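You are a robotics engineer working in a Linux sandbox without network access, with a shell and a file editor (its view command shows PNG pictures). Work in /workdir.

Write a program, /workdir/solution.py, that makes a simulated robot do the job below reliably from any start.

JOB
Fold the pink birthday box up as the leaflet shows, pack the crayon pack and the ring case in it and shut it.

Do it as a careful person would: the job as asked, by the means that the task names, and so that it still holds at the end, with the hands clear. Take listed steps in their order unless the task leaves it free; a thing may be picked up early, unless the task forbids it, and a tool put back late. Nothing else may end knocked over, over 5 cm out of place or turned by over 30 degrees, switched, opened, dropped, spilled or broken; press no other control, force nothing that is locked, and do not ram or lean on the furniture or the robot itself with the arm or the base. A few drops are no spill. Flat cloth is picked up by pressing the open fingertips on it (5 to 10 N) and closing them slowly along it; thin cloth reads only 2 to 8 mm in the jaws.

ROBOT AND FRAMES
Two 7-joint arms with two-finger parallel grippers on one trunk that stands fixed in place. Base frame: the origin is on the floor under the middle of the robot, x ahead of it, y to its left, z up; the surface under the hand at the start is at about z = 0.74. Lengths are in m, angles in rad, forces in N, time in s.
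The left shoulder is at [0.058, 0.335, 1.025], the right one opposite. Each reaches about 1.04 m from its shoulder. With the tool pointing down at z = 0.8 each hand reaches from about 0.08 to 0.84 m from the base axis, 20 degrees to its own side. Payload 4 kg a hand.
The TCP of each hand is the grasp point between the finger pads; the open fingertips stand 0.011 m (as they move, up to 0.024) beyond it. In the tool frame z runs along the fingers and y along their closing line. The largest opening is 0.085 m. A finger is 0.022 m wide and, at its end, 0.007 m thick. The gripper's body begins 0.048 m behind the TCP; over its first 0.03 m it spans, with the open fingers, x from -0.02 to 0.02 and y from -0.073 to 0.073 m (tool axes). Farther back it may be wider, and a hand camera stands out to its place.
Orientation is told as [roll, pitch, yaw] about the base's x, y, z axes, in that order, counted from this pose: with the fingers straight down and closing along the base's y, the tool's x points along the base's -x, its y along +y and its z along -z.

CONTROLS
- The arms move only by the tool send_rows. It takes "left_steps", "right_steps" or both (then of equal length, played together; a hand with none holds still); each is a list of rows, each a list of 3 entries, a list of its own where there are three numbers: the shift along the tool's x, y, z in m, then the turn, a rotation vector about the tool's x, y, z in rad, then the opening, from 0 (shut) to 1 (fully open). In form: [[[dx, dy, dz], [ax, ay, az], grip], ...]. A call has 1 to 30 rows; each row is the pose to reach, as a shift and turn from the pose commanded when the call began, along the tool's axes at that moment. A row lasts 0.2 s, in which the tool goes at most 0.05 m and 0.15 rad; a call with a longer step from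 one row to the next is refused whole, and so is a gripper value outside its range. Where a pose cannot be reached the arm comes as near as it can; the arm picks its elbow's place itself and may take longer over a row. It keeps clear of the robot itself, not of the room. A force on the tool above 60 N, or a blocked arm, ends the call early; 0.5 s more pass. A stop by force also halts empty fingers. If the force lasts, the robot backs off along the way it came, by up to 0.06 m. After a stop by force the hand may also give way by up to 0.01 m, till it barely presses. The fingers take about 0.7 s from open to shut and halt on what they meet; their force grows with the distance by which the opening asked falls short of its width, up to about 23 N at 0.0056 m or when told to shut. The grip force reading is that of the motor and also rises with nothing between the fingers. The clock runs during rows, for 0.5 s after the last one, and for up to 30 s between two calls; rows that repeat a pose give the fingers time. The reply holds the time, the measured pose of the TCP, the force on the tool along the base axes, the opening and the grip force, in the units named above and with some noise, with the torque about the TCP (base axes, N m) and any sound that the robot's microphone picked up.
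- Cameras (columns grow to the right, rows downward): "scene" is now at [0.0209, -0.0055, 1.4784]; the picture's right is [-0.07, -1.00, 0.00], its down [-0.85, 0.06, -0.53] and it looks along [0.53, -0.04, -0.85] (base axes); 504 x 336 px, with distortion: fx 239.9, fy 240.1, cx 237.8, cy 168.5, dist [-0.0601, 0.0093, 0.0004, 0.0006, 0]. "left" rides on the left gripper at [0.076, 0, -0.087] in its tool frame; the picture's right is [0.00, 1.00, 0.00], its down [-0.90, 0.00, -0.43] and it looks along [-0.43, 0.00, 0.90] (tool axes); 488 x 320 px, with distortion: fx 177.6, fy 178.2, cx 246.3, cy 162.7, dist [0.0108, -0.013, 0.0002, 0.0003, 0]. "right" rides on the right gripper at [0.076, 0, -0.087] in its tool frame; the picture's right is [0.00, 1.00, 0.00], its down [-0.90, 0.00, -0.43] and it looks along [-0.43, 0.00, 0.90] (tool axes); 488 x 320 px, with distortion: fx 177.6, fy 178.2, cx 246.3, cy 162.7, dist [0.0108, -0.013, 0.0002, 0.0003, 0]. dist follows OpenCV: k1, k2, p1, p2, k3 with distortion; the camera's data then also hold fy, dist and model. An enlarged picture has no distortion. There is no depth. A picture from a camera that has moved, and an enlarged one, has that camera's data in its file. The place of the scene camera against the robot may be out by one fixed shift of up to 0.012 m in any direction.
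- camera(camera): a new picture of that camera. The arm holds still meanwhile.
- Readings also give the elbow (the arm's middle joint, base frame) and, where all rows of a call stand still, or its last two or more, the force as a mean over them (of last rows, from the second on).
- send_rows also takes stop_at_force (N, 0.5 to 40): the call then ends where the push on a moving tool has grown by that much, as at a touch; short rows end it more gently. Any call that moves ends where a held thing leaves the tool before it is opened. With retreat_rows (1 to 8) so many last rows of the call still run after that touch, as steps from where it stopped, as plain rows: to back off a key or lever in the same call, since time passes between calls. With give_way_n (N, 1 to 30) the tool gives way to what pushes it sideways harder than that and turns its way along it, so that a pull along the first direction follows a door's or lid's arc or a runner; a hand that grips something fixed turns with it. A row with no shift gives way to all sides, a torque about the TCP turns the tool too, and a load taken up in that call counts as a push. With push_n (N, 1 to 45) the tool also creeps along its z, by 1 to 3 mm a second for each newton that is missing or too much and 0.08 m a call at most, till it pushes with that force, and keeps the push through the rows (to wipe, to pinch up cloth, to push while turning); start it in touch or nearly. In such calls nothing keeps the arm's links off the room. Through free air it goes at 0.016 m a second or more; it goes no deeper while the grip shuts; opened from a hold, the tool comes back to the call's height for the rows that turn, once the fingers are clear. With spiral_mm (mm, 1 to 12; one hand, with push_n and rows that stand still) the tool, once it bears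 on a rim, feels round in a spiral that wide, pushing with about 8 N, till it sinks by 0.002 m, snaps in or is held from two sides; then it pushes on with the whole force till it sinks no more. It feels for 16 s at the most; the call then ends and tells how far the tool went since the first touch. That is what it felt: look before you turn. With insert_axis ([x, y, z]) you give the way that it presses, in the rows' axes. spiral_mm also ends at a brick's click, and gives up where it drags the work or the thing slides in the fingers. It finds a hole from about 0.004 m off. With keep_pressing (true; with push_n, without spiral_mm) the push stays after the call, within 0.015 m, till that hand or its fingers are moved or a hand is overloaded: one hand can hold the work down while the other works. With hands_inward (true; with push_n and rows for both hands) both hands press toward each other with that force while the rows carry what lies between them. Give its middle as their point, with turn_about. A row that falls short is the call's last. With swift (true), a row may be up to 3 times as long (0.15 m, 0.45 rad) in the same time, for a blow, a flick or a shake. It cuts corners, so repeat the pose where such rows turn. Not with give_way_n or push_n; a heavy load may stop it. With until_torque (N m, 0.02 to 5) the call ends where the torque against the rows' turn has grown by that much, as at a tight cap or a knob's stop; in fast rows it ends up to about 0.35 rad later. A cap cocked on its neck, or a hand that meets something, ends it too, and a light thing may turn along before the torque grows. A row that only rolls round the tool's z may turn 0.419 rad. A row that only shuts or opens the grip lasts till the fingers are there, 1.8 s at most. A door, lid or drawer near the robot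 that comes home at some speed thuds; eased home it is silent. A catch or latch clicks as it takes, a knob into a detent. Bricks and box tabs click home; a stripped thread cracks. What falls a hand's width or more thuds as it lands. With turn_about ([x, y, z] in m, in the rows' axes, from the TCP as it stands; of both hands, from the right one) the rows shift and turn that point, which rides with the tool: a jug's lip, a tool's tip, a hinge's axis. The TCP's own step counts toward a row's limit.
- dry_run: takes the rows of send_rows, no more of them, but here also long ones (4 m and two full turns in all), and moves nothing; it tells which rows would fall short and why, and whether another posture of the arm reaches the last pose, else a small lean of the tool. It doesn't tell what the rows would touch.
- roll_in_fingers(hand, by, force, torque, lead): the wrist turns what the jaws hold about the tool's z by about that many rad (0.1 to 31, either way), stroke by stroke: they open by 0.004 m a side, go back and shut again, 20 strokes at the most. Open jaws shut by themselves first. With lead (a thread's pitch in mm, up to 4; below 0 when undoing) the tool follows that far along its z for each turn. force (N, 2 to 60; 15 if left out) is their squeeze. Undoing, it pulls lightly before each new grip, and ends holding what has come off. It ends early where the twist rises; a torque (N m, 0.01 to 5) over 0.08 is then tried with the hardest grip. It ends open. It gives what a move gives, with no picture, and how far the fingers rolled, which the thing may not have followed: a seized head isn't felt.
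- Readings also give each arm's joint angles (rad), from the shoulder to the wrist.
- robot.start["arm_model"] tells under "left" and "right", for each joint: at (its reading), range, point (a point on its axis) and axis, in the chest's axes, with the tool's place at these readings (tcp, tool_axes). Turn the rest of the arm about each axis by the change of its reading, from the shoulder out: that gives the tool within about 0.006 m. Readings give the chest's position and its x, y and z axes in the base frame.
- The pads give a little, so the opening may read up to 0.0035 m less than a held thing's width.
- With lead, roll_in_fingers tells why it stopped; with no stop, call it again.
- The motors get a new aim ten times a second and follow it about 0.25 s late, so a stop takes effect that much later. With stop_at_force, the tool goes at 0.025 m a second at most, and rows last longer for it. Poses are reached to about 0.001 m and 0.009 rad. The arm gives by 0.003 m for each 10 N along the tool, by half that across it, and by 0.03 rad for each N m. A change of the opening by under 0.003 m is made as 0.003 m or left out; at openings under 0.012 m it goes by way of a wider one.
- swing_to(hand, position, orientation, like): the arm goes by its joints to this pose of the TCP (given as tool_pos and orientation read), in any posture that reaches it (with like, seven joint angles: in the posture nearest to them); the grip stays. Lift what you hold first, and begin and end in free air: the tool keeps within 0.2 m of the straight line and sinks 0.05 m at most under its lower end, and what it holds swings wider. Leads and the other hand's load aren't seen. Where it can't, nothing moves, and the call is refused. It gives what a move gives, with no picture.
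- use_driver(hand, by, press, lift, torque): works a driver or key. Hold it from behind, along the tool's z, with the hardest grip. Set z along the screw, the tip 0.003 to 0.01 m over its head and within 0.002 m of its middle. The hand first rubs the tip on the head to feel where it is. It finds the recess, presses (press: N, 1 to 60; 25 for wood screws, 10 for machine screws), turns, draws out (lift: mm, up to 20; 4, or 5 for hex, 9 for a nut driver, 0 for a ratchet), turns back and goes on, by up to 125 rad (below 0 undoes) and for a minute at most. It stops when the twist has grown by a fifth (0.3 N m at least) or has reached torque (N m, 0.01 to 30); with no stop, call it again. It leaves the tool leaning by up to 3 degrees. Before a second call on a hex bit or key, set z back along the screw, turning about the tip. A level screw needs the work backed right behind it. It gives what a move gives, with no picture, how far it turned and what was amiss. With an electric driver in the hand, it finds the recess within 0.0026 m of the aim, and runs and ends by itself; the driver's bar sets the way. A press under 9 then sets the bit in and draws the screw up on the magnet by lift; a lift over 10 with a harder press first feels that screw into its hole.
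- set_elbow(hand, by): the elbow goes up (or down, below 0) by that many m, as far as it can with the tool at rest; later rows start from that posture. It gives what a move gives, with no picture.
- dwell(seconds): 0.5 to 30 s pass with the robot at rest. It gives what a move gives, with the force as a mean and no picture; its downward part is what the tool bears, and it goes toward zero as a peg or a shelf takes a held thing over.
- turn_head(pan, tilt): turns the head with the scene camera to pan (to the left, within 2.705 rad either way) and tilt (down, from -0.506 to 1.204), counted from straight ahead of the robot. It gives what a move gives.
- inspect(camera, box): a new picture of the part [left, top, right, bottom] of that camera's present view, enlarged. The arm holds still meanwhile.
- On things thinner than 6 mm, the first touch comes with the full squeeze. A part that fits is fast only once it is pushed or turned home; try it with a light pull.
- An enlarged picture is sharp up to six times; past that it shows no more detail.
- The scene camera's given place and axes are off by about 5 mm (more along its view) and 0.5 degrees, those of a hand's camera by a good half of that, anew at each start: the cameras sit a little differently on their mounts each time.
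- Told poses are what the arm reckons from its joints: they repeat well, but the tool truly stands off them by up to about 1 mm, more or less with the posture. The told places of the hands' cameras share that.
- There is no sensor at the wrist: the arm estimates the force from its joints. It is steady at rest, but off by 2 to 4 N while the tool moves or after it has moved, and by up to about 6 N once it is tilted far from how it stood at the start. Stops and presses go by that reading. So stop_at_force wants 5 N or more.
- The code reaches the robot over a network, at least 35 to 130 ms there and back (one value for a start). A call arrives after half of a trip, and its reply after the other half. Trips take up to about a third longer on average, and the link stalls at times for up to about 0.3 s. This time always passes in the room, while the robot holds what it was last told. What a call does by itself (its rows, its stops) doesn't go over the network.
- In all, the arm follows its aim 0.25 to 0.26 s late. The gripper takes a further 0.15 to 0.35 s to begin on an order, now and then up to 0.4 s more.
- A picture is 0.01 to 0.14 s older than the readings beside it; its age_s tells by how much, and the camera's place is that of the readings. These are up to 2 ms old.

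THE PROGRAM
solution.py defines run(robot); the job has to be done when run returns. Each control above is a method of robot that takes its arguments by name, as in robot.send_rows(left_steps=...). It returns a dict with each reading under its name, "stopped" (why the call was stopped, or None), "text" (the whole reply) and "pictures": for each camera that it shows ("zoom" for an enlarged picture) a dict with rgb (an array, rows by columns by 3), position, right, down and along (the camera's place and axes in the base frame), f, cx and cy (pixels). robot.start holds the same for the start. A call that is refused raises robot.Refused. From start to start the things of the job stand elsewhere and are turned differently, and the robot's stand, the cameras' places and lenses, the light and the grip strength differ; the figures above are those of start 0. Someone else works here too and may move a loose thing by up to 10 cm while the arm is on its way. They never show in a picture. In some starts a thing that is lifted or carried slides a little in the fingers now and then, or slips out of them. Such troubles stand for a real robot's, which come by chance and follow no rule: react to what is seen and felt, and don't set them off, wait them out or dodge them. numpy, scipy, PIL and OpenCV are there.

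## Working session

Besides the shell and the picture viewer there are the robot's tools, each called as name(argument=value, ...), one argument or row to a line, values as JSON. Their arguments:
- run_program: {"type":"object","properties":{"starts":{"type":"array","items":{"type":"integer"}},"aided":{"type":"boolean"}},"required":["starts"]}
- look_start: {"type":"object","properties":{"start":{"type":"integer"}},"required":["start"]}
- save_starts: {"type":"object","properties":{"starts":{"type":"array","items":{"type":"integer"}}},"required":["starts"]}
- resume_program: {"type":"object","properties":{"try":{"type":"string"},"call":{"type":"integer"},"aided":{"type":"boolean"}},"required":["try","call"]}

Start 0 reads:
t: 0.0
left_tool_pos: [0.4958, 0.2228, 0.9909]
left_orientation: [0.0, 0.0, 0.0]
left_contact_force: [0.0, 0.0, 0.0]
left_torque: [0.0, 0.0, 0.0]
left_width: 0.0852
left_gripper_force: 0.2
left_joint angles: [-0.374, 0.569, -0.993, 1.541, 0.489, 1.299, 2.459]
left_elbow: [0.264, 0.4188, 1.382]
right_tool_pos: [0.4976, -0.2172, 1.0183]
right_orientation: [-0.004, -0.001, 0.005]
right_contact_force: [0.0, 0.0, 0.0]
right_torque: [0.0, 0.0, 0.0]
right_width: 0.0852
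right_gripper_force: 0.0
right_joint angles: [-0.307, 0.511, -0.897, 1.473, 0.407, 1.353, 2.531]
right_elbow: [0.2502, -0.3983, 1.3939]
chest position: [-0.0001, 0.0, 1.0248]
chest axes: [[1.0, -0.0002, 0.0], [0.0002, 1.0, 0.0], [0.0, 0.0, 1.0]]
head pan, tilt: [-0.07, 1.014]
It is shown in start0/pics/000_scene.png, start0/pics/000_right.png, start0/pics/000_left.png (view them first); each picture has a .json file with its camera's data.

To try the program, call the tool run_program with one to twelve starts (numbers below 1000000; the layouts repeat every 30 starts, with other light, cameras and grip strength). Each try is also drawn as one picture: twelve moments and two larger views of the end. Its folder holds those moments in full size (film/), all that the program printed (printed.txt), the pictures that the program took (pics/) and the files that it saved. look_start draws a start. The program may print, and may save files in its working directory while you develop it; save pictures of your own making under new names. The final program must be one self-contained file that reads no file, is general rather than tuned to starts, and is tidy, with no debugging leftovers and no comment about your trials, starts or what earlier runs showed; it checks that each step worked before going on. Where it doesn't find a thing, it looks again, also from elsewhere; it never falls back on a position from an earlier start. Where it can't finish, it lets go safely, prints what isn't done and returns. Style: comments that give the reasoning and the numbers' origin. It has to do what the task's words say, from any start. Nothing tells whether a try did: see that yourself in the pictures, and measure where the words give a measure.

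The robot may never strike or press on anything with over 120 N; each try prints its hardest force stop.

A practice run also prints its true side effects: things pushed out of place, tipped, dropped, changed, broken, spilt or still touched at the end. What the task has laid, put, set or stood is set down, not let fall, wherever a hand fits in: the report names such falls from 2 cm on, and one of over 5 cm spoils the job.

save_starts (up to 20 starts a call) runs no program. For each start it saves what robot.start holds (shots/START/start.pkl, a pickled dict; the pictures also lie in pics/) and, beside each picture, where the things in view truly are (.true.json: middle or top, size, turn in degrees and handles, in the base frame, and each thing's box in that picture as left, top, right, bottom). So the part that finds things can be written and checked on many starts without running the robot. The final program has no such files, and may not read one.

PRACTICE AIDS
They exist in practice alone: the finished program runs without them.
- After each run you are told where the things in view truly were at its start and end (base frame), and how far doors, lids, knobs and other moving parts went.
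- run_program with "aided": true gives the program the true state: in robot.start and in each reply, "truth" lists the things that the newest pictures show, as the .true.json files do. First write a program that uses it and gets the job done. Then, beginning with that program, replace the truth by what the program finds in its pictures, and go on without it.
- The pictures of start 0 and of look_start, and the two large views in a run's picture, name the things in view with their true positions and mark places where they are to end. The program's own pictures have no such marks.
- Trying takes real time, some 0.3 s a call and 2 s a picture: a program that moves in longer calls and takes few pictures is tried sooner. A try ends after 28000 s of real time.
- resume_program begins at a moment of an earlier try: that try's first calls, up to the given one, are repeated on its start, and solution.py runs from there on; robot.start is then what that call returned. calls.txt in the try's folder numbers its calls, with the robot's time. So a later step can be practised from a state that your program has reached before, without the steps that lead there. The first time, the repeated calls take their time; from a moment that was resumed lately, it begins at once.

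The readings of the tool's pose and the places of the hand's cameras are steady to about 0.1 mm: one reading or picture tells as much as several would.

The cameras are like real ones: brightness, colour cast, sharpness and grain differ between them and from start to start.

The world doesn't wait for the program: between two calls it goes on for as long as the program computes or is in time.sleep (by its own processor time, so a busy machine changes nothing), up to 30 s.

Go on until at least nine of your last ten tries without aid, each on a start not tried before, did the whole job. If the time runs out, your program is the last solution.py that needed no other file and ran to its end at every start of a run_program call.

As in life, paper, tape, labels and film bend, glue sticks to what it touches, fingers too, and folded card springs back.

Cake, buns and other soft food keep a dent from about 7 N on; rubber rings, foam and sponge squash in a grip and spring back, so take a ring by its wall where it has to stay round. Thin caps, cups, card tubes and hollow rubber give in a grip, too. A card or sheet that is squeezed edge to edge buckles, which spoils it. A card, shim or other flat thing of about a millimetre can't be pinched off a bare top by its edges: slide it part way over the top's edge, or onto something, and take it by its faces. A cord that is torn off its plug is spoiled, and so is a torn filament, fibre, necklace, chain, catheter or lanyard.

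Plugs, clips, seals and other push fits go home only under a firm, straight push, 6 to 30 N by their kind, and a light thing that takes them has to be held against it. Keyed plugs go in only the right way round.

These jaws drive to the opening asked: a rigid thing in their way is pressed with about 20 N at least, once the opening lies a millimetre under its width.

```bash
cd /workdir; ls -laR . | head -50; cat start0/pics/*.json; nproc; free -g; python3 -V
```

```text
.:
total 16
drwxr-xr-x  4 agent agent 4096 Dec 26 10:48 .
drwxr-xr-x 22 root  root  4096 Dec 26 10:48 ..
drwxr-xr-x  2 agent agent 4096 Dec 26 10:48 pics
drwxr-xr-x  3 agent agent 4096 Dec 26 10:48 start0

./pics:
total 8
drwxr-xr-x 2 agent agent 4096 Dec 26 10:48 .
drwxr-xr-x 4 agent agent 4096 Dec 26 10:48 ..

./start0:
total 12
drwxr-xr-x 3 agent agent 4096 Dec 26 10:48 .
drwxr-xr-x 4 agent agent 4096 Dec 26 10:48 ..
drwxr-xr-x 2 agent agent 4096 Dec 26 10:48 pics

./start0/pics:
total 804
drwxr-xr-x 2 agent agent   4096 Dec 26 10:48 .
drwxr-xr-x 3 agent agent   4096 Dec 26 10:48 ..
-rw-r--r-- 1 agent agent    271 Jan  1  1970 000_left.json
-rw-r--r-- 1 agent agent 255948 Jan  1  1970 000_left.png
-rw-r--r-- 1 agent agent    275 Jan  1  1970 000_right.json
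-rw-r--r-- 1 agent agent 276948 Jan  1  1970 000_right.png
-rw-r--r-- 1 agent agent    278 Jan  1  1970 000_scene.json
-rw-r--r-- 1 agent agent 265065 Jan  1  1970 000_scene.png
{"position": [0.4193, 0.222, 1.0774], "right": [0.0013, 1.0, 0.0002], "down": [0.9021, -0.0013, 0.4316], "along": [0.4316, -0.0003, -0.9021], "f": 177.6, "cx": 246.3, "cy": 162.7, "fy": 178.2, "dist": [0.0108, -0.013, 0.0002, 0.0003, 0], "model": "radial", "age_s": 0.05}{"position": [0.4217, -0.2168, 1.1048], "right": [-0.0042, 1.0, -0.0041], "down": [0.9017, 0.0056, 0.4322], "along": [0.4322, -0.0018, -0.9017], "f": 177.6, "cx": 246.3, "cy": 162.7, "fy": 178.2, "dist": [0.0108, -0.013, 0.0002, 0.0003, 0], "model": "radial", "age_s": 0.035}{"position": [0.0209, -0.0055, 1.4784], "right": [-0.0706, -0.9975, 0.0], "down": [-0.8466, 0.0599, -0.5288], "along": [0.5275, -0.0373, -0.8487], "f": 239.9, "cx": 237.8, "cy": 168.5, "fy": 240.1, "dist": [-0.0601, 0.0093, 0.0004, 0.0006, 0], "model": "radial", "age_s": 0.024}2
               total        used        free      shared  buff/cache   available
Mem:               3           0           3           0           0           3
Swap:              0           0           0
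Python 3.13.15
```

View /workdir/start0/pics/000_scene.png

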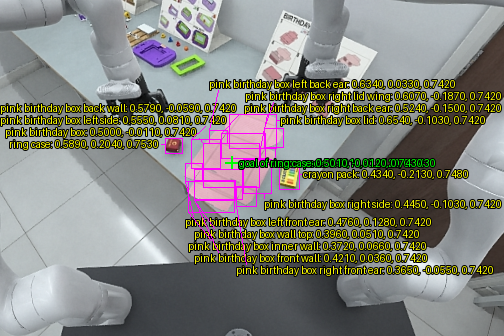

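View /workdir/start0/pics/000_left.png

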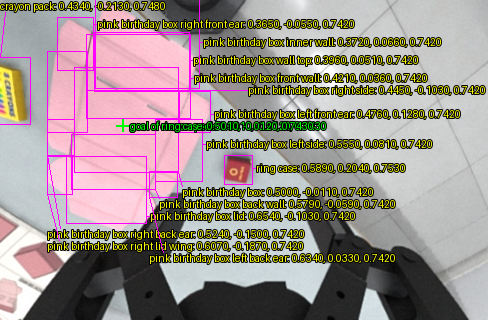

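View /workdir/start0/pics/000_right.png

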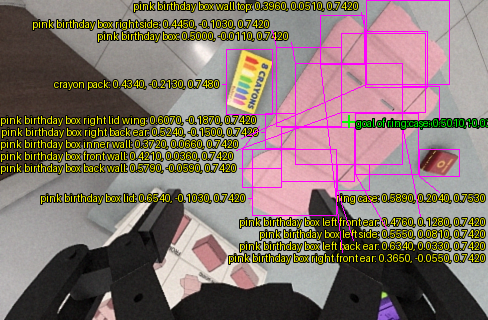

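save_starts(
  starts=[0,1,2,3,4,5,6,7,8,9,10,11,12,13,14,15,16,17,18,19],
)

```text
shots/0: start.pkl, pics/000_scene.true.json, pics/000_right.true.json, pics/000_left.true.json
shots/1: start.pkl, pics/000_scene.true.json, pics/000_right.true.json, pics/000_left.true.json
shots/2: start.pkl, pics/000_scene.true.json, pics/000_right.true.json, pics/000_left.true.json
shots/3: start.pkl, pics/000_scene.true.json, pics/000_right.true.json, pics/000_left.true.json
shots/4: start.pkl, pics/000_scene.true.json, pics/000_right.true.json, pics/000_left.true.json
shots/5: start.pkl, pics/000_scene.true.json, pics/000_right.true.json, pics/000_left.true.json
shots/6: start.pkl, pics/000_scene.true.json, pics/000_right.true.json, pics/000_left.true.json
shots/7: start.pkl, pics/000_scene.true.json, pics/000_right.true.json, pics/000_left.true.json
shots/8: start.pkl, pics/000_scene.true.json, pics/000_right.true.json, pics/000_left.true.json
shots/9: start.pkl, pics/000_scene.true.json, pics/000_right.true.json, pics/000_left.true.json
shots/10: start.pkl, pics/000_scene.true.json, pics/000_right.true.json, pics/000_left.true.json
shots/11: start.pkl, pics/000_scene.true.json, pics/000_right.true.json, pics/000_left.true.json
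shots/12: start.pkl, pics/000_scene.true.json, pics/000_right.true.json, pics/000_left.true.json
shots/13: start.pkl, pics/000_scene.true.json, pics/000_right.true.json, pics/000_left.true.json
shots/14: start.pkl, pics/000_scene.true.json, pics/000_right.true.json, pics/000_left.true.json
shots/15: start.pkl, pics/000_scene.true.json, pics/000_right.true.json, pics/000_left.true.json
shots/16: start.pkl, pics/000_scene.true.json, pics/000_right.true.json, pics/000_left.true.json
shots/17: start.pkl, pics/000_scene.true.json, pics/000_right.true.json, pics/000_left.true.json
shots/18: start.pkl, pics/000_scene.true.json, pics/000_right.true.json, pics/000_left.true.json
shots/19: start.pkl, pics/000_scene.true.json, pics/000_right.true.json, pics/000_left.true.json
```

save_starts(
  starts=[20,21,22,23,24,25,26,27,28,29],
)

```text
shots/20: start.pkl, pics/000_scene.true.json, pics/000_right.true.json, pics/000_left.true.json
shots/21: start.pkl, pics/000_scene.true.json, pics/000_right.true.json, pics/000_left.true.json
shots/22: start.pkl, pics/000_scene.true.json, pics/000_right.true.json, pics/000_left.true.json
shots/23: start.pkl, pics/000_scene.true.json, pics/000_right.true.json, pics/000_left.true.json
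shots/24: start.pkl, pics/000_scene.true.json, pics/000_right.true.json, pics/000_left.true.json
shots/25: start.pkl, pics/000_scene.true.json, pics/000_right.true.json, pics/000_left.true.json
shots/26: start.pkl, pics/000_scene.true.json, pics/000_right.true.json, pics/000_left.true.json
shots/27: start.pkl, pics/000_scene.true.json, pics/000_right.true.json, pics/000_left.true.json
shots/28: start.pkl, pics/000_scene.true.json, pics/000_right.true.json, pics/000_left.true.json
shots/29: start.pkl, pics/000_scene.true.json, pics/000_right.true.json, pics/000_left.true.json
```

```bash
cd /workdir; ls shots/0 shots/0/pics; python3 -c "
import json
d=json.load(open('shots/0/pics/000_scene.true.json'))
print(type(d))
for x in (d if isinstance(d,list) else d.items()): print(x)
"
python3 -c "
import pickle
d=pickle.load(open('shots/0/start.pkl','rb'))
for k,v in d.items():
    if k!='pictures': print(k,':',v)
for k,v in d['pictures'].items(): print(k,{a:b for a,b in v.items() if a!='rgb'})
"
```

```text
shots/0:
pics
start.pkl

shots/0/pics:
000_left.json
000_left.png
000_left.true.json
000_right.json
000_right.png
000_right.true.json
000_scene.json
000_scene.png
000_scene.true.json
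<class 'dict'>
('time_s', 0.0)
('things', [{'name': 'pink birthday box', 'centre': [0.5, -0.011, 0.742], 'size': [0.163, 0.133, 0.003], 'yaw': -121.0, 'tilt': 0, 'foot_top_z': [0.74, 0.743], 'box': [203, 143, 259, 187]}, {'name': 'crayon pack', 'centre': [0.434, -0.213, 0.748], 'size': [0.092, 0.055, 0.017], 'yaw': -19.0, 'tilt': 0, 'foot_top_z': [0.74, 0.757], 'box': [279, 161, 299, 189]}, {'name': 'pink birthday box inside', 'top': [0.501, -0.012, 0.743], 'size': [0.136, 0.096], 'yaw': -121.0}, {'name': 'ring case', 'centre': [0.589, 0.204, 0.753], 'size': [0.05, 0.05, 0.026], 'yaw': 167.0, 'tilt': 0, 'foot_top_z': [0.74, 0.766], 'box': [165, 138, 182, 153]}, {'name': 'pink birthday box left front ear', 'centre': [0.476, 0.128, 0.742], 'handles': [[0.451, 0.131, 0.742]], 'moves': 'turns', 'axis': [0.51, 0.86, 0.0], 'pivot': [0.501, 0.114, 0.742], 'now': -0.0, 'shut_open': [90.0, 0.0], 'box': [185, 163, 202, 181]}, {'name': 'pink birthday box right back ear', 'centre': [0.524, -0.15, 0.742], 'handles': [[0.545, -0.158, 0.742]], 'moves': 'turns', 'axis': [-0.51, -0.86, 0.0], 'pivot': [0.499, -0.136, 0.742], 'now': -0.0, 'shut_open': [90.0, 0.0], 'box': [260, 148, 275, 164]}, {'name': 'pink birthday box left side', 'centre': [0.555, 0.081, 0.742], 'moves': 'turns', 'axis': [0.86, -0.51, 0.0], 'pivot': [0.542, 0.059, 0.742], 'now': -0.0, 'shut_open': [90.0, 0.0], 'box': [191, 139, 220, 168]}, {'name': 'pink birthday box right lid wing', 'centre': [0.607, -0.187, 0.742], 'handles': [[0.609, -0.207, 0.742]], 'moves': 'turns', 'axis': [-0.86, 0.51, 0.0], 'pivot': [0.614, -0.169, 0.742], 'now': -0.0, 'shut_open': [90.0, 0.0], 'box': [264, 128, 283, 147]}, {'name': 'pink birthday box right side', 'centre': [0.445, -0.103, 0.742], 'moves': 'turns', 'axis': [-0.86, 0.51, 0.0], 'pivot':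 [0.458, -0.081, 0.742], 'now': -0.0, 'shut_open': [90.0, 0.0], 'box': [243, 159, 271, 193]}, {'name': 'pink birthday box wall top', 'centre': [0.396, 0.051, 0.742], 'moves': 'turns', 'axis': [0.51, 0.86, 0.0], 'pivot': [0.399, 0.049, 0.742], 'now': -0.0, 'shut_open': [90.0, 0.0], 'box': [194, 180, 235, 200]}, {'name': 'pink birthday box inner wall', 'centre': [0.372, 0.066, 0.742], 'handles': [[0.357, 0.075, 0.742]], 'moves': 'turns', 'axis': [0.51, 0.86, 0.0], 'pivot': [0.393, 0.053, 0.742], 'now': 0.0, 'shut_open': [90.0, 0.0], 'box': [188, 181, 234, 212]}, {'name': 'pink birthday box front wall', 'centre': [0.421, 0.036, 0.742], 'moves': 'turns', 'axis': [0.51, 0.86, 0.0], 'pivot': [0.443, 0.023, 0.742], 'now': -0.1, 'shut_open': [90.0, 0.0], 'box': [194, 169, 242, 199]}, {'name': 'pink birthday box back wall', 'centre': [0.579, -0.059, 0.742], 'moves': 'turns', 'axis': [-0.51, -0.86, 0.0], 'pivot': [0.557, -0.045, 0.742], 'now': -0.1, 'shut_open': [90.0, 0.0], 'box': [221, 133, 265, 158]}, {'name': 'pink birthday box lid', 'centre': [0.654, -0.103, 0.742], 'moves': 'turns', 'axis': [-0.51, -0.86, 0.0], 'pivot': [0.601, -0.072, 0.741], 'now': 0.1, 'shut_open': [90.0, 0.0], 'box': [229, 114, 276, 148]}, {'name': 'pink birthday box left back ear', 'centre': [0.634, 0.033, 0.742], 'handles': [[0.647, 0.013, 0.742]], 'moves': 'turns', 'axis': [-0.51, -0.86, 0.0], 'pivot': [0.609, 0.049, 0.742], 'now': -0.0, 'shut_open': [90.0, 0.0], 'box': [209, 130, 227, 143]}, {'name': 'pink birthday box right front ear', 'centre': [0.365, -0.055, 0.742], 'handles': [[0.348, -0.04, 0.742]], 'moves': 'turns', 'axis': [0.51, 0.86, 0.0], 'pivot': [0.39, -0.071, 0.742], 'now': -0.0, 'shut_open': [90.0, 0.0], 'box': [236, 186, 256, 206]}])
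stopped : None
text : t: 0.0
left_tool_pos: [0.4958, 0.2228, 0.9909]
left_orientation: [0.0, 0.0, 0.0]
left_contact_force: [0.0, 0.0, 0.0]
left_torque: [0.0, 0.0, 0.0]
left_width: 0.0852
left_gripper_force: 0.2
left_joint angles: [-0.374, 0.569, -0.993, 1.541, 0.489, 1.299, 2.459]
left_elbow: [0.264, 0.4188, 1.382]
right_tool_pos: [0.4976, -0.2172, 1.0183]
right_orientation: [-0.004, -0.001, 0.005]
right_contact_force: [0.0, 0.0, 0.0]
right_torque: [0.0, 0.0, 0.0]
right_width: 0.0852
right_gripper_force: 0.0
right_joint angles: [-0.307, 0.511, -0.897, 1.473, 0.407, 1.353, 2.531]
right_elbow: [0.2502, -0.3983, 1.3939]
chest position: [-0.0001, 0.0, 1.0248]
chest axes: [[1.0, -0.0002, 0.0], [0.0002, 1.0, 0.0], [0.0, 0.0, 1.0]]
head pan, tilt: [-0.07, 1.014]
t : 0.0
left_tool_pos : [0.4958, 0.2228, 0.9909]
left_orientation : [0.0, 0.0, 0.0]
left_contact_force : [0.0, 0.0, 0.0]
left_torque : [0.0, 0.0, 0.0]
left_width : 0.0852
left_gripper_force : 0.2
left_joint angles : [-0.374, 0.569, -0.993, 1.541, 0.489, 1.299, 2.459]
left_elbow : [0.264, 0.4188, 1.382]
right_tool_pos : [0.4976, -0.2172, 1.0183]
right_orientation : [-0.004, -0.001, 0.005]
right_contact_force : [0.0, 0.0, 0.0]
right_torque : [0.0, 0.0, 0.0]
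right_width : 0.0852
right_gripper_force : 0.0
right_joint angles : [-0.307, 0.511, -0.897, 1.473, 0.407, 1.353, 2.531]
right_elbow : [0.2502, -0.3983, 1.3939]
chest position : [-0.0001, 0.0, 1.0248]
chest axes : [[1.0, -0.0002, 0.0], [0.0002, 1.0, 0.0], [0.0, 0.0, 1.0]]
head pan, tilt : [-0.07, 1.014]
arm_model : {'left': {'at': [-0.37315, 0.56898, -0.99379, 1.542, 0.48852, 1.29783, 2.45987], 'range': [[-3.05433, 3.05433], [-2.19911, 2.19911], [-3.05433, 3.05433], [0.03491, 2.53073], [-3.05433, 3.05433], [-2.04204, 2.04204], [-3.05433, 3.05433]], 'point': [[0.06, 0.33, -0.1284], [0.058, 0.335, 0.0], [0.1613, 0.3823, 0.1772], [0.2639, 0.4187, 0.3573], [0.4168, 0.2873, 0.3041], [0.4959, 0.2229, 0.2755], [0.4959, 0.2228, 0.1081]], 'axis': [[0.0, 0.0, -1.0], [-0.3646, 0.9312, 0.0], [0.5017, 0.1964, 0.8425], [0.4585, 0.7654, -0.4515], [0.7477, -0.6069, -0.2695], [0.6303, 0.7764, 0.0005], [0.0004, 0.0004, -1.0]], 'slides': [False, False, False, False, False, False, False], 'tcp': [0.4959, 0.2229, -0.034], 'tool_axes': [[-1.0, 0.0002, -0.0004], [0.0002, 1.0, 0.0004], [0.0004, 0.0004, -1.0]]}, 'right': {'at': [-0.30683, 0.51156, -0.89658, 1.47271, 0.40649, 1.35176, 2.53125], 'range': [[-3.05433, 3.05433], [-2.19911, 2.19911], [-3.05433, 3.05433], [0.03491, 2.53073], [-3.05433, 3.05433], [-2.04204, 2.04204], [-3.05433, 3.05433]], 'point': [[0.06, -0.33, -0.1284], [0.0584, -0.3351, 0.0], [0.1546, -0.3723, 0.1835], [0.2499, -0.3983, 0.3693], [0.413, -0.2758, 0.3262], [0.4974, -0.2161, 0.303], [0.4974, -0.2166, 0.1356]], 'axis': [[0.0, 0.0, 1.0], [0.302, 0.9533, 0.0], [-0.4666, 0.1478, -0.872], [-0.4609, 0.8008, 0.3824], [-0.797, -0.5631, 0.2187], [-0.5777, 0.8162, -0.0038], [-0.001, 0.0039, 1.0]], 'slides': [False, False, False, False, False, False, False], 'tcp': [0.4976, -0.2171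, -0.0065], 'tool_axes': [[-1.0, -0.0057, -0.001], [-0.0057, 1.0, -0.0039], [0.001, -0.0039, -1.0]]}}
scene {'position': array([ 0.0209, -0.0055,  1.4784]), 'right': array([-0.0706, -0.9975,  0.    ]), 'down': array([-0.8466,  0.0599, -0.5288]), 'along': array([ 0.5275, -0.0373, -0.8487]), 'f': 239.9, 'cx': 237.8, 'cy': 168.5, 'fy': 240.1, 'dist': array([-0.0601,  0.0093,  0.0004,  0.0006,  0.    ]), 'model': 'radial', 'age_s': 0.024}
right {'position': array([ 0.4217, -0.2168,  1.1048]), 'right': array([-0.0042,  1.    , -0.0041]), 'down': array([0.9017, 0.0056, 0.4322]), 'along': array([ 0.4322, -0.0018, -0.9017]), 'f': 177.6, 'cx': 246.3, 'cy': 162.7, 'fy': 178.2, 'dist': array([ 0.0108, -0.013 ,  0.0002,  0.0003,  0.    ]), 'model': 'radial', 'age_s': 0.035}
left {'position': array([0.4193, 0.222 , 1.0774]), 'right': array([1.3e-03, 1.0e+00, 2.0e-04]), 'down': array([ 0.9021, -0.0013,  0.4316]), 'along': array([ 4.316e-01, -3.000e-04, -9.021e-01]), 'f': 177.6, 'cx': 246.3, 'cy': 162.7, 'fy': 178.2, 'dist': array([ 0.0108, -0.013 ,  0.0002,  0.0003,  0.    ]), 'model': 'radial', 'age_s': 0.05}
```

```bash
cd /workdir; mkdir -p v; python3 -c "
from PIL import Image
for k in range(3):
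    W=Image.new('RGB',(504*4,336*3))
    for i in range(12):
        s=k*12+i
        if s<30: W.paste(Image.open(f'shots/{s}/pics/000_scene.png'),((i%4)*504,(i//4)*336))
    W.save(f'v/all{k}.png')
"
```

```text
(no output)
```

View /workdir/v/all0.png

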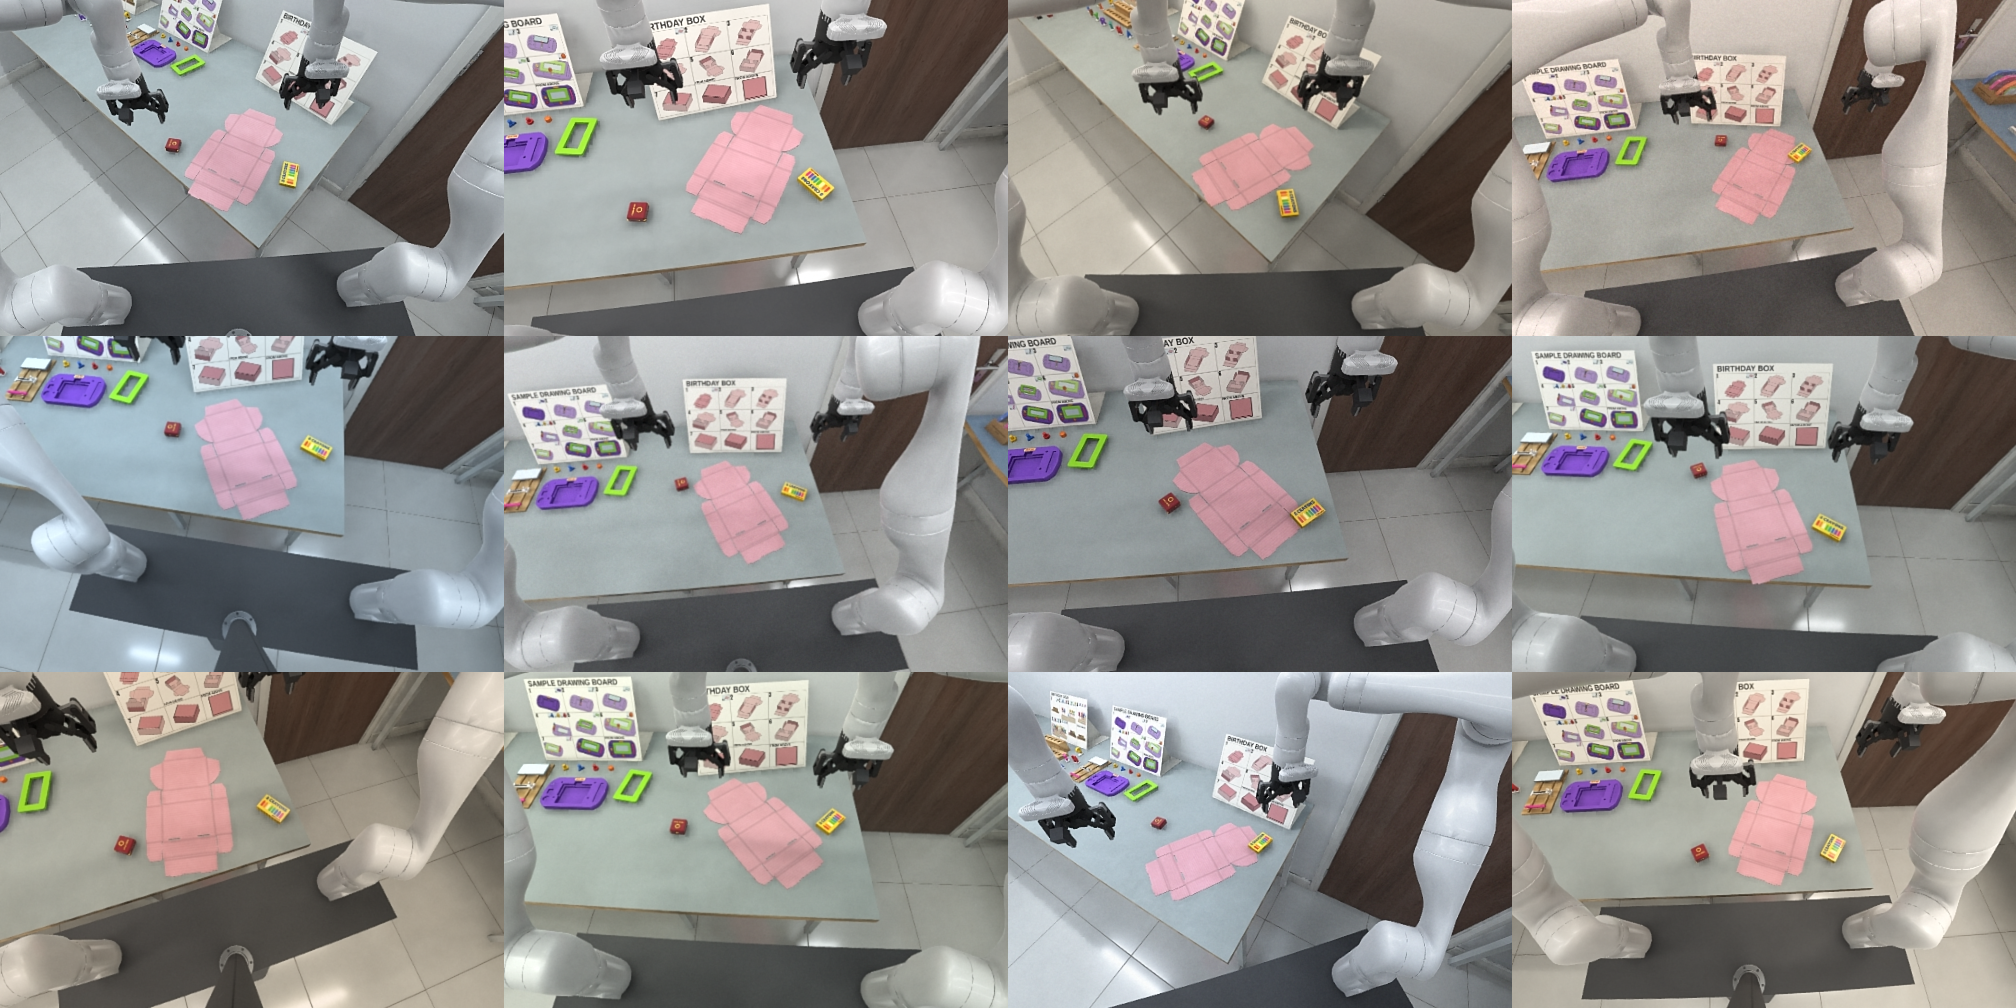

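View /workdir/v/all1.png

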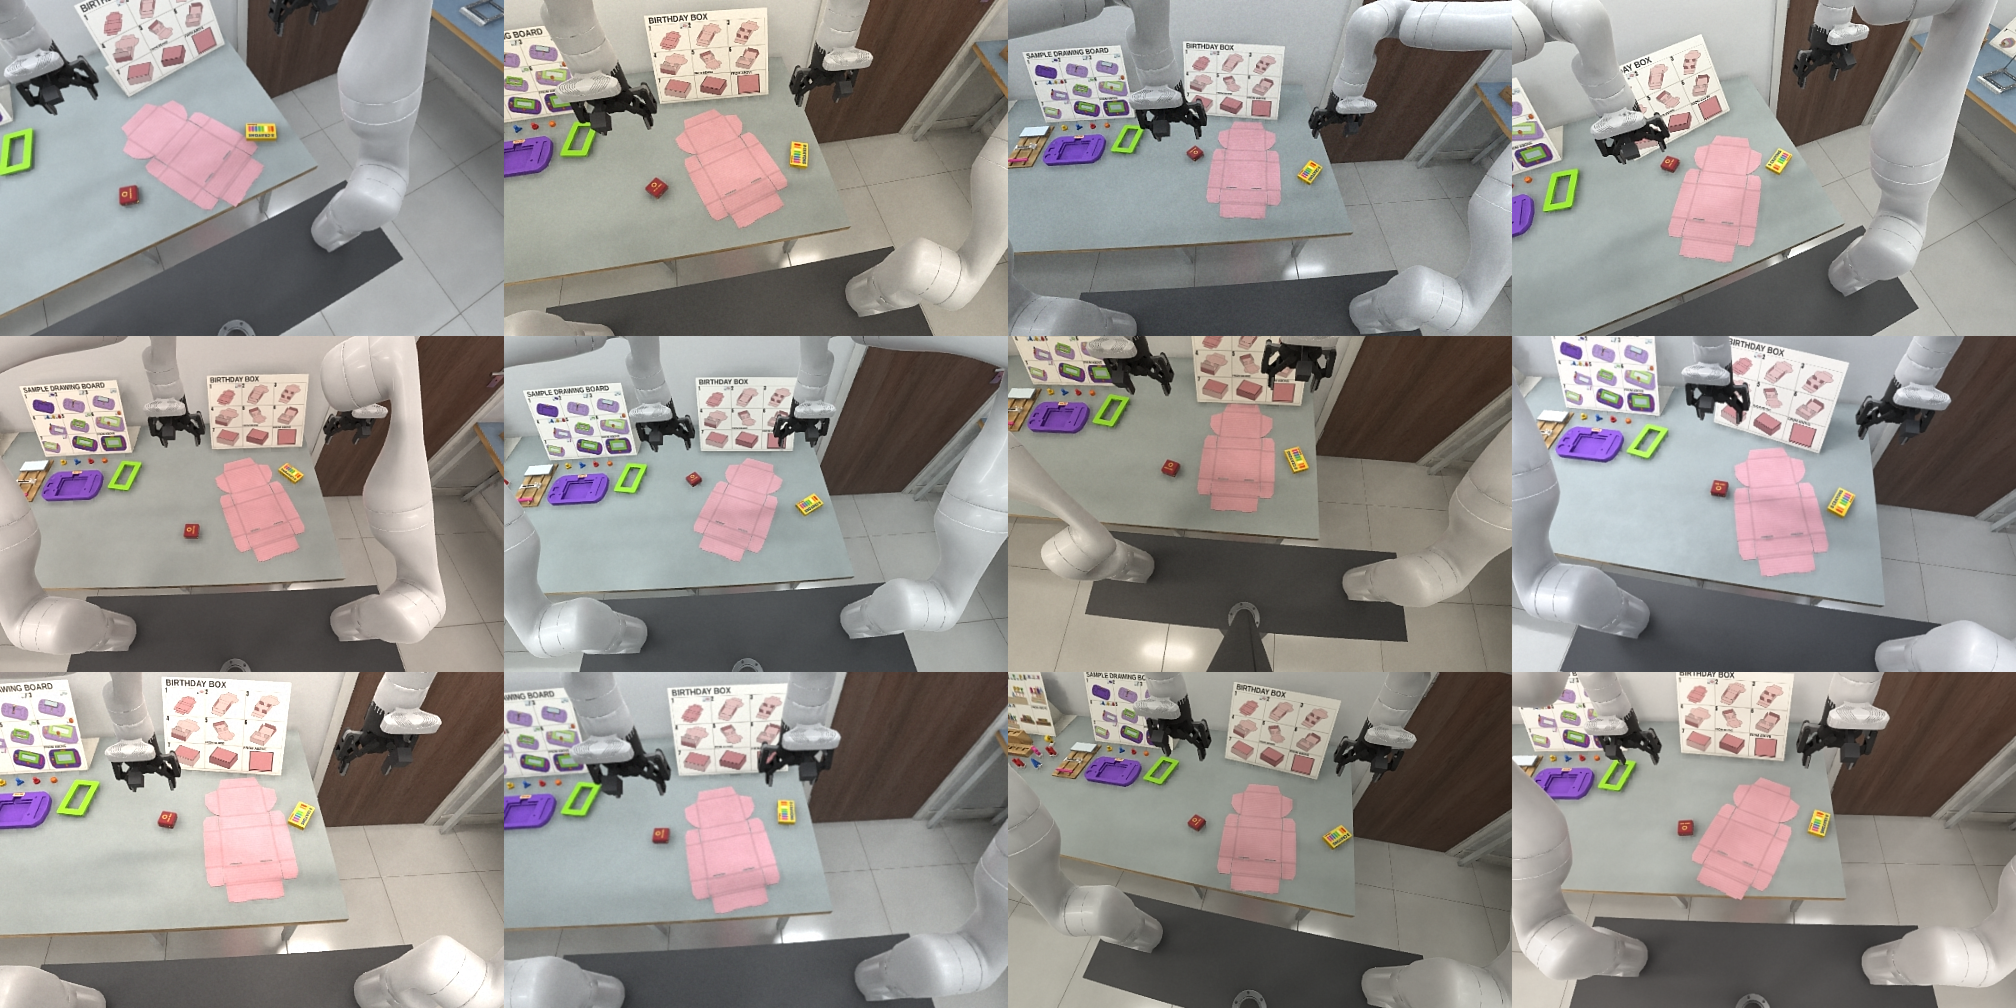

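```bash
cd /workdir; python3 -c "
import json,numpy as np
for s in range(30):
    T={}
    for c in ['scene','left','right']:
        for t in json.load(open(f'shots/{s}/pics/000_{c}.true.json'))['things']: T[t['name']]=t
    b=T['pink birthday box'];c=T.get('crayon pack',{});r=T.get('ring case',{})
    print(s,b['centre'],b['size'],b['yaw'],'|',c.get('centre'),c.get('size'),c.get('yaw'),'|',r.get('centre'),r.get('size'),r.get('yaw'), T['pink birthday box inside']['size'], [k for k in T if not k.startswith('pink')][2:])
"
```

```text
0 [0.5, -0.011, 0.742] [0.163, 0.133, 0.003] -121.0 | [0.434, -0.213, 0.748] [0.092, 0.055, 0.017] -19.0 | [0.589, 0.204, 0.753] [0.05, 0.05, 0.026] 167.0 [0.136, 0.096] []
1 [0.494, -0.073, 0.742] [0.163, 0.133, 0.003] -122.0 | [0.425, -0.277, 0.748] [0.092, 0.055, 0.017] 34.0 | [0.4, 0.224, 0.753] [0.05, 0.05, 0.026] 172.0 [0.136, 0.096] []
2 [0.524, -0.005, 0.741] [0.163, 0.133, 0.003] -149.0 | [0.375, -0.144, 0.748] [0.092, 0.055, 0.017] -175.0 | [0.745, 0.146, 0.753] [0.05, 0.05, 0.026] -127.0 [0.136, 0.096] []
3 [0.486, -0.108, 0.741] [0.163, 0.133, 0.003] -126.0 | [0.583, -0.314, 0.751] [0.092, 0.055, 0.017] -54.0 | [0.697, 0.009, 0.753] [0.05, 0.05, 0.026] 78.0 [0.136, 0.096] []
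4 [0.428, 0.048, 0.741] [0.163, 0.133, 0.003] -62.0 | [0.527, -0.171, 0.748] [0.092, 0.055, 0.017] -114.0 | [0.525, 0.324, 0.753] [0.05, 0.05, 0.026] 1.0 [0.136, 0.096] []
5 [0.44, -0.054, 0.741] [0.163, 0.133, 0.003] -68.0 | [0.525, -0.266, 0.748] [0.092, 0.055, 0.017] -120.0 | [0.602, 0.186, 0.753] [0.05, 0.05, 0.026] -164.0 [0.136, 0.096] []
6 [0.44, -0.036, 0.741] [0.163, 0.133, 0.003] -54.0 | [0.387, -0.228, 0.748] [0.092, 0.055, 0.017] -59.0 | [0.456, 0.19, 0.753] [0.05, 0.05, 0.026] -143.0 [0.136, 0.096] []
7 [0.465, -0.002, 0.741] [0.163, 0.133, 0.003] -71.0 | [0.465, -0.213, 0.748] [0.092, 0.055, 0.017] -120.0 | [0.678, 0.229, 0.753] [0.05, 0.05, 0.026] 119.0 [0.136, 0.096] []
8 [0.384, 0.02, 0.742] [0.163, 0.133, 0.003] -100.0 | [0.334, -0.248, 0.748] [0.092, 0.055, 0.017] -147.0 | [0.354, 0.221, 0.753] [0.05, 0.05, 0.026] -32.0 [0.136, 0.096] []
9 [0.501, -0.062, 0.741] [0.163, 0.133, 0.003] -51.0 | [0.565, -0.268, 0.748] [0.092, 0.055, 0.017] -44.0 | [0.519, 0.238, 0.753] [0.05, 0.05, 0.026] 87.0 [0.136, 0.096] []
10 [0.58, 0.037, 0.742] [0.163, 0.133, 0.003] -167.0 | [0.59, -0.239, 0.751] [0.092, 0.055, 0.017] -58.0 | [0.82, 0.16, 0.753] [0.05, 0.05, 0.026] -39.0 [0.136, 0.096] []
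11 [0.4, -0.104, 0.741] [0.163, 0.133, 0.003] -111.0 | [0.333, -0.307, 0.748] [0.092, 0.055, 0.017] -35.0 | [0.333, 0.151, 0.753] [0.05, 0.05, 0.026] -64.0 [0.136, 0.096] []
12 [0.421, -0.121, 0.742] [0.163, 0.133, 0.003] -60.0 | [0.415, -0.319, 0.75] [0.092, 0.055, 0.017] 64.0 | [0.393, 0.112, 0.753] [0.05, 0.05, 0.026] -15.0 [0.136, 0.096] ['screen frame']
13 [0.477, -0.067, 0.741] [0.163, 0.133, 0.003] -71.0 | [0.502, -0.287, 0.748] [0.092, 0.055, 0.017] 161.0 | [0.454, 0.177, 0.753] [0.05, 0.05, 0.026] -45.0 [0.136, 0.096] []
14 [0.54, -0.032, 0.742] [0.163, 0.133, 0.003] -97.0 | [0.529, -0.276, 0.748] [0.092, 0.055, 0.017] 137.0 | [0.647, 0.158, 0.753] [0.05, 0.05, 0.026] 134.0 [0.136, 0.096] []
15 [0.403, -0.077, 0.742] [0.163, 0.133, 0.003] -120.0 | [0.473, -0.331, 0.748] [0.092, 0.055, 0.017] -56.0 | [0.607, 0.026, 0.753] [0.05, 0.05, 0.026] -43.0 [0.136, 0.096] []
16 [0.446, -0.113, 0.741] [0.163, 0.133, 0.003] -74.0 | [0.631, -0.258, 0.748] [0.092, 0.055, 0.017] 40.0 | [0.375, 0.14, 0.753] [0.05, 0.05, 0.026] -4.0 [0.136, 0.096] []
17 [0.452, 0.004, 0.742] [0.163, 0.133, 0.003] -114.0 | [0.469, -0.276, 0.748] [0.092, 0.055, 0.017] 119.0 | [0.621, 0.175, 0.753] [0.05, 0.05, 0.026] -52.0 [0.136, 0.096] []
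18 [0.437, 0.063, 0.741] [0.163, 0.133, 0.003] -89.0 | [0.469, -0.144, 0.748] [0.092, 0.055, 0.017] 22.0 | [0.399, 0.295, 0.753] [0.05, 0.05, 0.026] -106.0 [0.136, 0.096] []
19 [0.408, -0.014, 0.742] [0.163, 0.133, 0.003] -75.0 | [0.489, -0.204, 0.748] [0.092, 0.055, 0.017] -25.0 | [0.479, 0.186, 0.753] [0.05, 0.05, 0.026] 88.0 [0.136, 0.096] ['birthday box leaflet']
20 [0.481, -0.069, 0.741] [0.163, 0.133, 0.003] -87.0 | [0.581, -0.248, 0.748] [0.092, 0.055, 0.017] 147.0 | [0.584, 0.18, 0.753] [0.05, 0.05, 0.026] -15.0 [0.136, 0.096] []
21 [0.436, 0.011, 0.741] [0.163, 0.133, 0.003] -81.0 | [0.588, -0.187, 0.748] [0.092, 0.055, 0.017] 174.0 | [0.516, 0.233, 0.753] [0.05, 0.05, 0.026] -3.0 [0.136, 0.096] []
22 [0.427, 0.066, 0.742] [0.163, 0.133, 0.003] -84.0 | [0.509, -0.207, 0.748] [0.092, 0.055, 0.017] 135.0 | [0.462, 0.304, 0.753] [0.05, 0.05, 0.026] -22.0 [0.136, 0.096] []
23 [0.415, 0.043, 0.741] [0.163, 0.133, 0.003] -113.0 | [0.493, -0.211, 0.748] [0.092, 0.055, 0.017] 160.0 | [0.462, 0.237, 0.753] [0.05, 0.05, 0.026] 96.0 [0.136, 0.096] ['screen frame']
24 [0.438, -0.043, 0.742] [0.163, 0.133, 0.003] -86.0 | [0.552, -0.334, 0.748] [0.092, 0.055, 0.017] -121.0 | [0.631, 0.164, 0.753] [0.05, 0.05, 0.026] 54.0 [0.136, 0.096] []
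25 [0.483, -0.098, 0.742] [0.163, 0.133, 0.003] -126.0 | [0.595, -0.268, 0.751] [0.092, 0.055, 0.017] -40.0 | [0.491, 0.154, 0.753] [0.05, 0.05, 0.026] 38.0 [0.136, 0.096] []
26 [0.537, 0.013, 0.742] [0.163, 0.133, 0.003] -95.0 | [0.508, -0.294, 0.748] [0.092, 0.055, 0.017] 164.0 | [0.579, 0.247, 0.753] [0.05, 0.05, 0.026] 128.0 [0.136, 0.096] []
27 [0.469, -0.002, 0.741] [0.163, 0.133, 0.003] -69.0 | [0.634, -0.246, 0.748] [0.092, 0.055, 0.017] -48.0 | [0.404, 0.204, 0.753] [0.05, 0.05, 0.026] 156.0 [0.136, 0.096] []
28 [0.459, 0.078, 0.741] [0.163, 0.133, 0.003] -98.0 | [0.483, -0.128, 0.748] [0.092, 0.055, 0.017] -17.0 | [0.43, 0.327, 0.753] [0.05, 0.05, 0.026] -171.0 [0.136, 0.096] ['screen frame']
29 [0.498, 0.043, 0.741] [0.163, 0.133, 0.003] -66.0 | [0.39, -0.185, 0.748] [0.092, 0.055, 0.017] 52.0 | [0.499, 0.258, 0.753] [0.05, 0.05, 0.026] -83.0 [0.136, 0.096] []
```

```bash
cd /workdir; cat > solution.py <<'EOF'
import numpy as np, json
def run(robot):
    print([m for m in dir(robot) if not m.startswith('_')])
    for t in robot.start['truth'] if isinstance(robot.start['truth'],list) else robot.start['truth']['things']: print(t)
    # leaflet in start 13: box 140..265, 5..105
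    robot.inspect(camera='scene',box=[135,0,275,110])
    for b in [[140,15,205,58],[180,10,245,53],[215,10,275,50],[140,40,205,83],[180,35,245,78],[215,35,275,75],[145,65,210,108],[180,62,245,105],[215,60,275,100]]:
        robot.inspect(camera='scene',box=b)
    robot.inspect(camera='scene',box=[150,100,330,235])
    robot.inspect(camera='scene',box=[40,60,170,146])
    robot.inspect(camera='scene',box=[270,40,380,113])
EOF
```

```text
(no output)
```

run_program(
  starts=[13],
  aided=true,
)

```text
start 13: the program ran to its end; ended at 1 s after 13 calls; force stops 0; side effects: none; picture: runs/003_start13/film.png
truly, at the start (base frame, m): pink birthday box middle [0.477, -0.067, 0.741], turned -71.0 degrees; crayon pack middle [0.502, -0.287, 0.748], turned 161.0 degrees; pink birthday box inside top [0.479, -0.066, 0.743], turned -71.0 degrees; ring case middle [0.454, 0.177, 0.753], turned -45.0 degrees; pink birthday box right front ear middle [0.423, -0.198, 0.741], turned to -0.0 degrees (shut 90.0, open 0.0); pink birthday box right side middle [0.511, -0.169, 0.741], turned to -0.0 degrees (shut 90.0, open 0.0); pink birthday box right back ear middle [0.598, -0.139, 0.741], turned to 0.0 degrees (shut 90.0, open 0.0); pink birthday box left side middle [0.443, 0.035, 0.741], turned to -0.0 degrees (shut 90.0, open 0.0); pink birthday box front wall middle [0.39, -0.096, 0.741], turned to -0.0 degrees (shut 90.0, open 0.0); pink birthday box left back ear middle [0.53, 0.064, 0.741], turned to 0.0 degrees (shut 90.0, open 0.0); pink birthday box wall top middle [0.362, -0.105, 0.741], turned to -0.0 degrees (shut 90.0, open 0.0); pink birthday box inner wall middle [0.335, -0.114, 0.741], turned to -0.0 degrees (shut 90.0, open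 0.0); pink birthday box left front ear middle [0.355, 0.005, 0.741], turned to -0.0 degrees (shut 90.0, open 0.0); pink birthday box left lid wing middle [0.619, 0.082, 0.741], turned to 0.0 degrees (shut 90.0, open 0.0); pink birthday box back wall middle [0.565, -0.038, 0.741], turned to -0.0 degrees (shut 90.0, open 0.0); pink birthday box right lid wing middle [0.68, -0.1, 0.741], turned to 0.0 degrees (shut 90.0, open 0.0)
truly, at the end (base frame, m): pink birthday box middle [0.477, -0.067, 0.741], turned -71.0 degrees; crayon pack middle [0.502, -0.287, 0.748], turned 161.0 degrees; pink birthday box inside top [0.479, -0.066, 0.743], turned -71.0 degrees; ring case middle [0.454, 0.177, 0.753], turned -45.0 degrees; pink birthday box right front ear middle [0.423, -0.198, 0.741], turned to -0.0 degrees (shut 90.0, open 0.0); pink birthday box right side middle [0.511, -0.169, 0.741], turned to -0.0 degrees (shut 90.0, open 0.0); pink birthday box right back ear middle [0.598, -0.139, 0.741], turned to 0.0 degrees (shut 90.0, open 0.0); pink birthday box left side middle [0.443, 0.035, 0.741], turned to -0.0 degrees (shut 90.0, open 0.0); pink birthday box front wall middle [0.39, -0.096, 0.741], turned to -0.0 degrees (shut 90.0, open 0.0); pink birthday box left back ear middle [0.53, 0.064, 0.741], turned to 0.0 degrees (shut 90.0, open 0.0); pink birthday box wall top middle [0.362, -0.105, 0.741], turned to -0.0 degrees (shut 90.0, open 0.0); pink birthday box inner wall middle [0.335, -0.114, 0.741], turned to -0.0 degrees (shut 90.0, open 0.0); pink birthday box left front ear middle [0.355, 0.005, 0.741], turned to -0.0 degrees (shut 90.0, open 0.0); pink birthday box left lid wing middle [0.619, 0.082, 0.741], turned to 0.0 degrees (shut 90.0, open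 0.0); pink birthday box back wall middle [0.565, -0.038, 0.741], turned to -0.0 degrees (shut 90.0, open 0.0); pink birthday box right lid wing middle [0.68, -0.1, 0.741], turned to 0.0 degrees (shut 90.0, open 0.0)
truly, parts that move: pink birthday box right front ear turns from 90 (shut) to 0 (open) degrees: -0 at the start, -0 to -0 on the way, -0 at the end; pink birthday box right side turns from 90 (shut) to 0 (open) degrees: -0 at the start, -0 to -0 on the way, -0 at the end; pink birthday box right back ear turns from 90 (shut) to 0 (open) degrees: 0 at the start, 0 to 0 on the way, 0 at the end; pink birthday box left side turns from 90 (shut) to 0 (open) degrees: -0 at the start, -0 to -0 on the way, -0 at the end; pink birthday box front wall turns from 90 (shut) to 0 (open) degrees: -0 at the start, -0 to -0 on the way, -0 at the end; pink birthday box left back ear turns from 90 (shut) to 0 (open) degrees: 0 at the start, 0 to 0 on the way, 0 at the end; pink birthday box wall top turns from 90 (shut) to 0 (open) degrees: -0 at the start, -0 to -0 on the way, -0 at the end; pink birthday box inner wall turns from 90 (shut) to 0 (open) degrees: -0 at the start, -0 to -0 on the way, -0 at the end
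, 0.741], 'handles': [[0.4, -0.201, 0.741]], 'moves': 'turns', 'axis': [-0.32, 0.95, 0.0], 'pivot': [0.451, -0.189, 0.741], 'now': -0.0, 'shut_open': [90.0, 0.0]}
{'name': 'pink birthday box right side', 'centre': [0.511, -0.169, 0.741], 'moves': 'turns', 'axis': [-0.95, -0.32, 0.0], 'pivot': [0.503, -0.144, 0.741], 'now': -0.0, 'shut_open': [90.0, 0.0]}
{'name': 'pink birthday box right back ear', 'centre': [0.598, -0.139, 0.741], 'handles': [[0.618, -0.128, 0.741]], 'moves': 'turns', 'axis': [0.32, -0.95, 0.0], 'pivot': [0.571, -0.149, 0.741], 'now': 0.0, 'shut_open': [90.0, 0.0]}
{'name': 'pink birthday box left side', 'centre': [0.443, 0.035, 0.741], 'moves': 'turns', 'axis': [0.95, 0.32, 0.0], 'pivot': [0.451, 0.01, 0.741], 'now': -0.0, 'shut_open': [90.0, 0.0]}
{'name': 'pink birthday box front wall', 'centre': [0.39, -0.096, 0.741], 'moves': 'turns', 'axis': [-0.32, 0.95, 0.0], 'pivot': [0.414, -0.088, 0.741], 'now': -0.0, 'shut_open': [90.0, 0.0]}
{'name': 'pink birthday box left back ear', 'centre': [0.53, 0.064, 0.741], 'handles': [[0.554, 0.061, 0.741]], 'moves': 'turns', 'axis': [0.32, -0.95, 0.0], 'pivot': [0.503, 0.055, 0.741], 'now': 0.0, 'shut_open': [90.0, 0.0]}
{'name': 'pink birthday box wall top', 'centre': [0.362, -0.105, 0.741], 'moves': 'turns', 'axis': [-0.32, 0.95, 0.0], 'pivot': [0.366, -0.104, 0.741], 'now': -0.0, 'shut_open': [90.0, 0.0]}
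{'name': 'pink birthday box inner wall', 'centre': [0.335, -0.114, 0.741], 'handles': [[0.319, -0.12, 0.741]], 'moves': 'turns', 'axis': [-0.32, 0.95, 0.0], 'pivot': [0.359, -0.106, 0.741], 'now': -0.0, 'shut_open': [90.0, 0.0]}
{'name': 'pink birthday box left front ear', 'centre': [0.355, 0.005, 0.741], 'handles': [[0.337, -0.012, 0.741]], 'moves': 'turns', 'axis': [-0.32, 0.95, 0.0], 'pivot': [0.383, 0.015, 0.741], 'now': -0.0, 'shut_open': [90.0, 0.0]}
{'name': 'pink birthday box left lid wing', 'centre': [0.619, 0.082, 0.741], 'handles': [[0.626, 0.101, 0.741]], 'moves': 'turns', 'axis': [0.95, 0.32, 0.0], 'pivot': [0.623, 0.063, 0.741], 'now': 0.0, 'shut_open': [90.0, 0.0]}
{'name': 'pink birthday box back wall', 'centre': [0.565, -0.038, 0.741], 'moves': 'turns', 'axis': [0.32, -0.95, 0.0], 'pivot': [0.54, -0.046, 0.741], 'now': -0.0, 'shut_open': [90.0, 0.0]}
{'name': 'pink birthday box right lid wing', 'centre': [0.68, -0.1, 0.741], 'handles': [[0.697, -0.111, 0.741]], 'moves': 'turns', 'axis': [-0.95, -0.32, 0.0], 'pivot': [0.672, -0.083, 0.741], 'now': 0.0, 'shut_open': [90.0, 0.0]}
```

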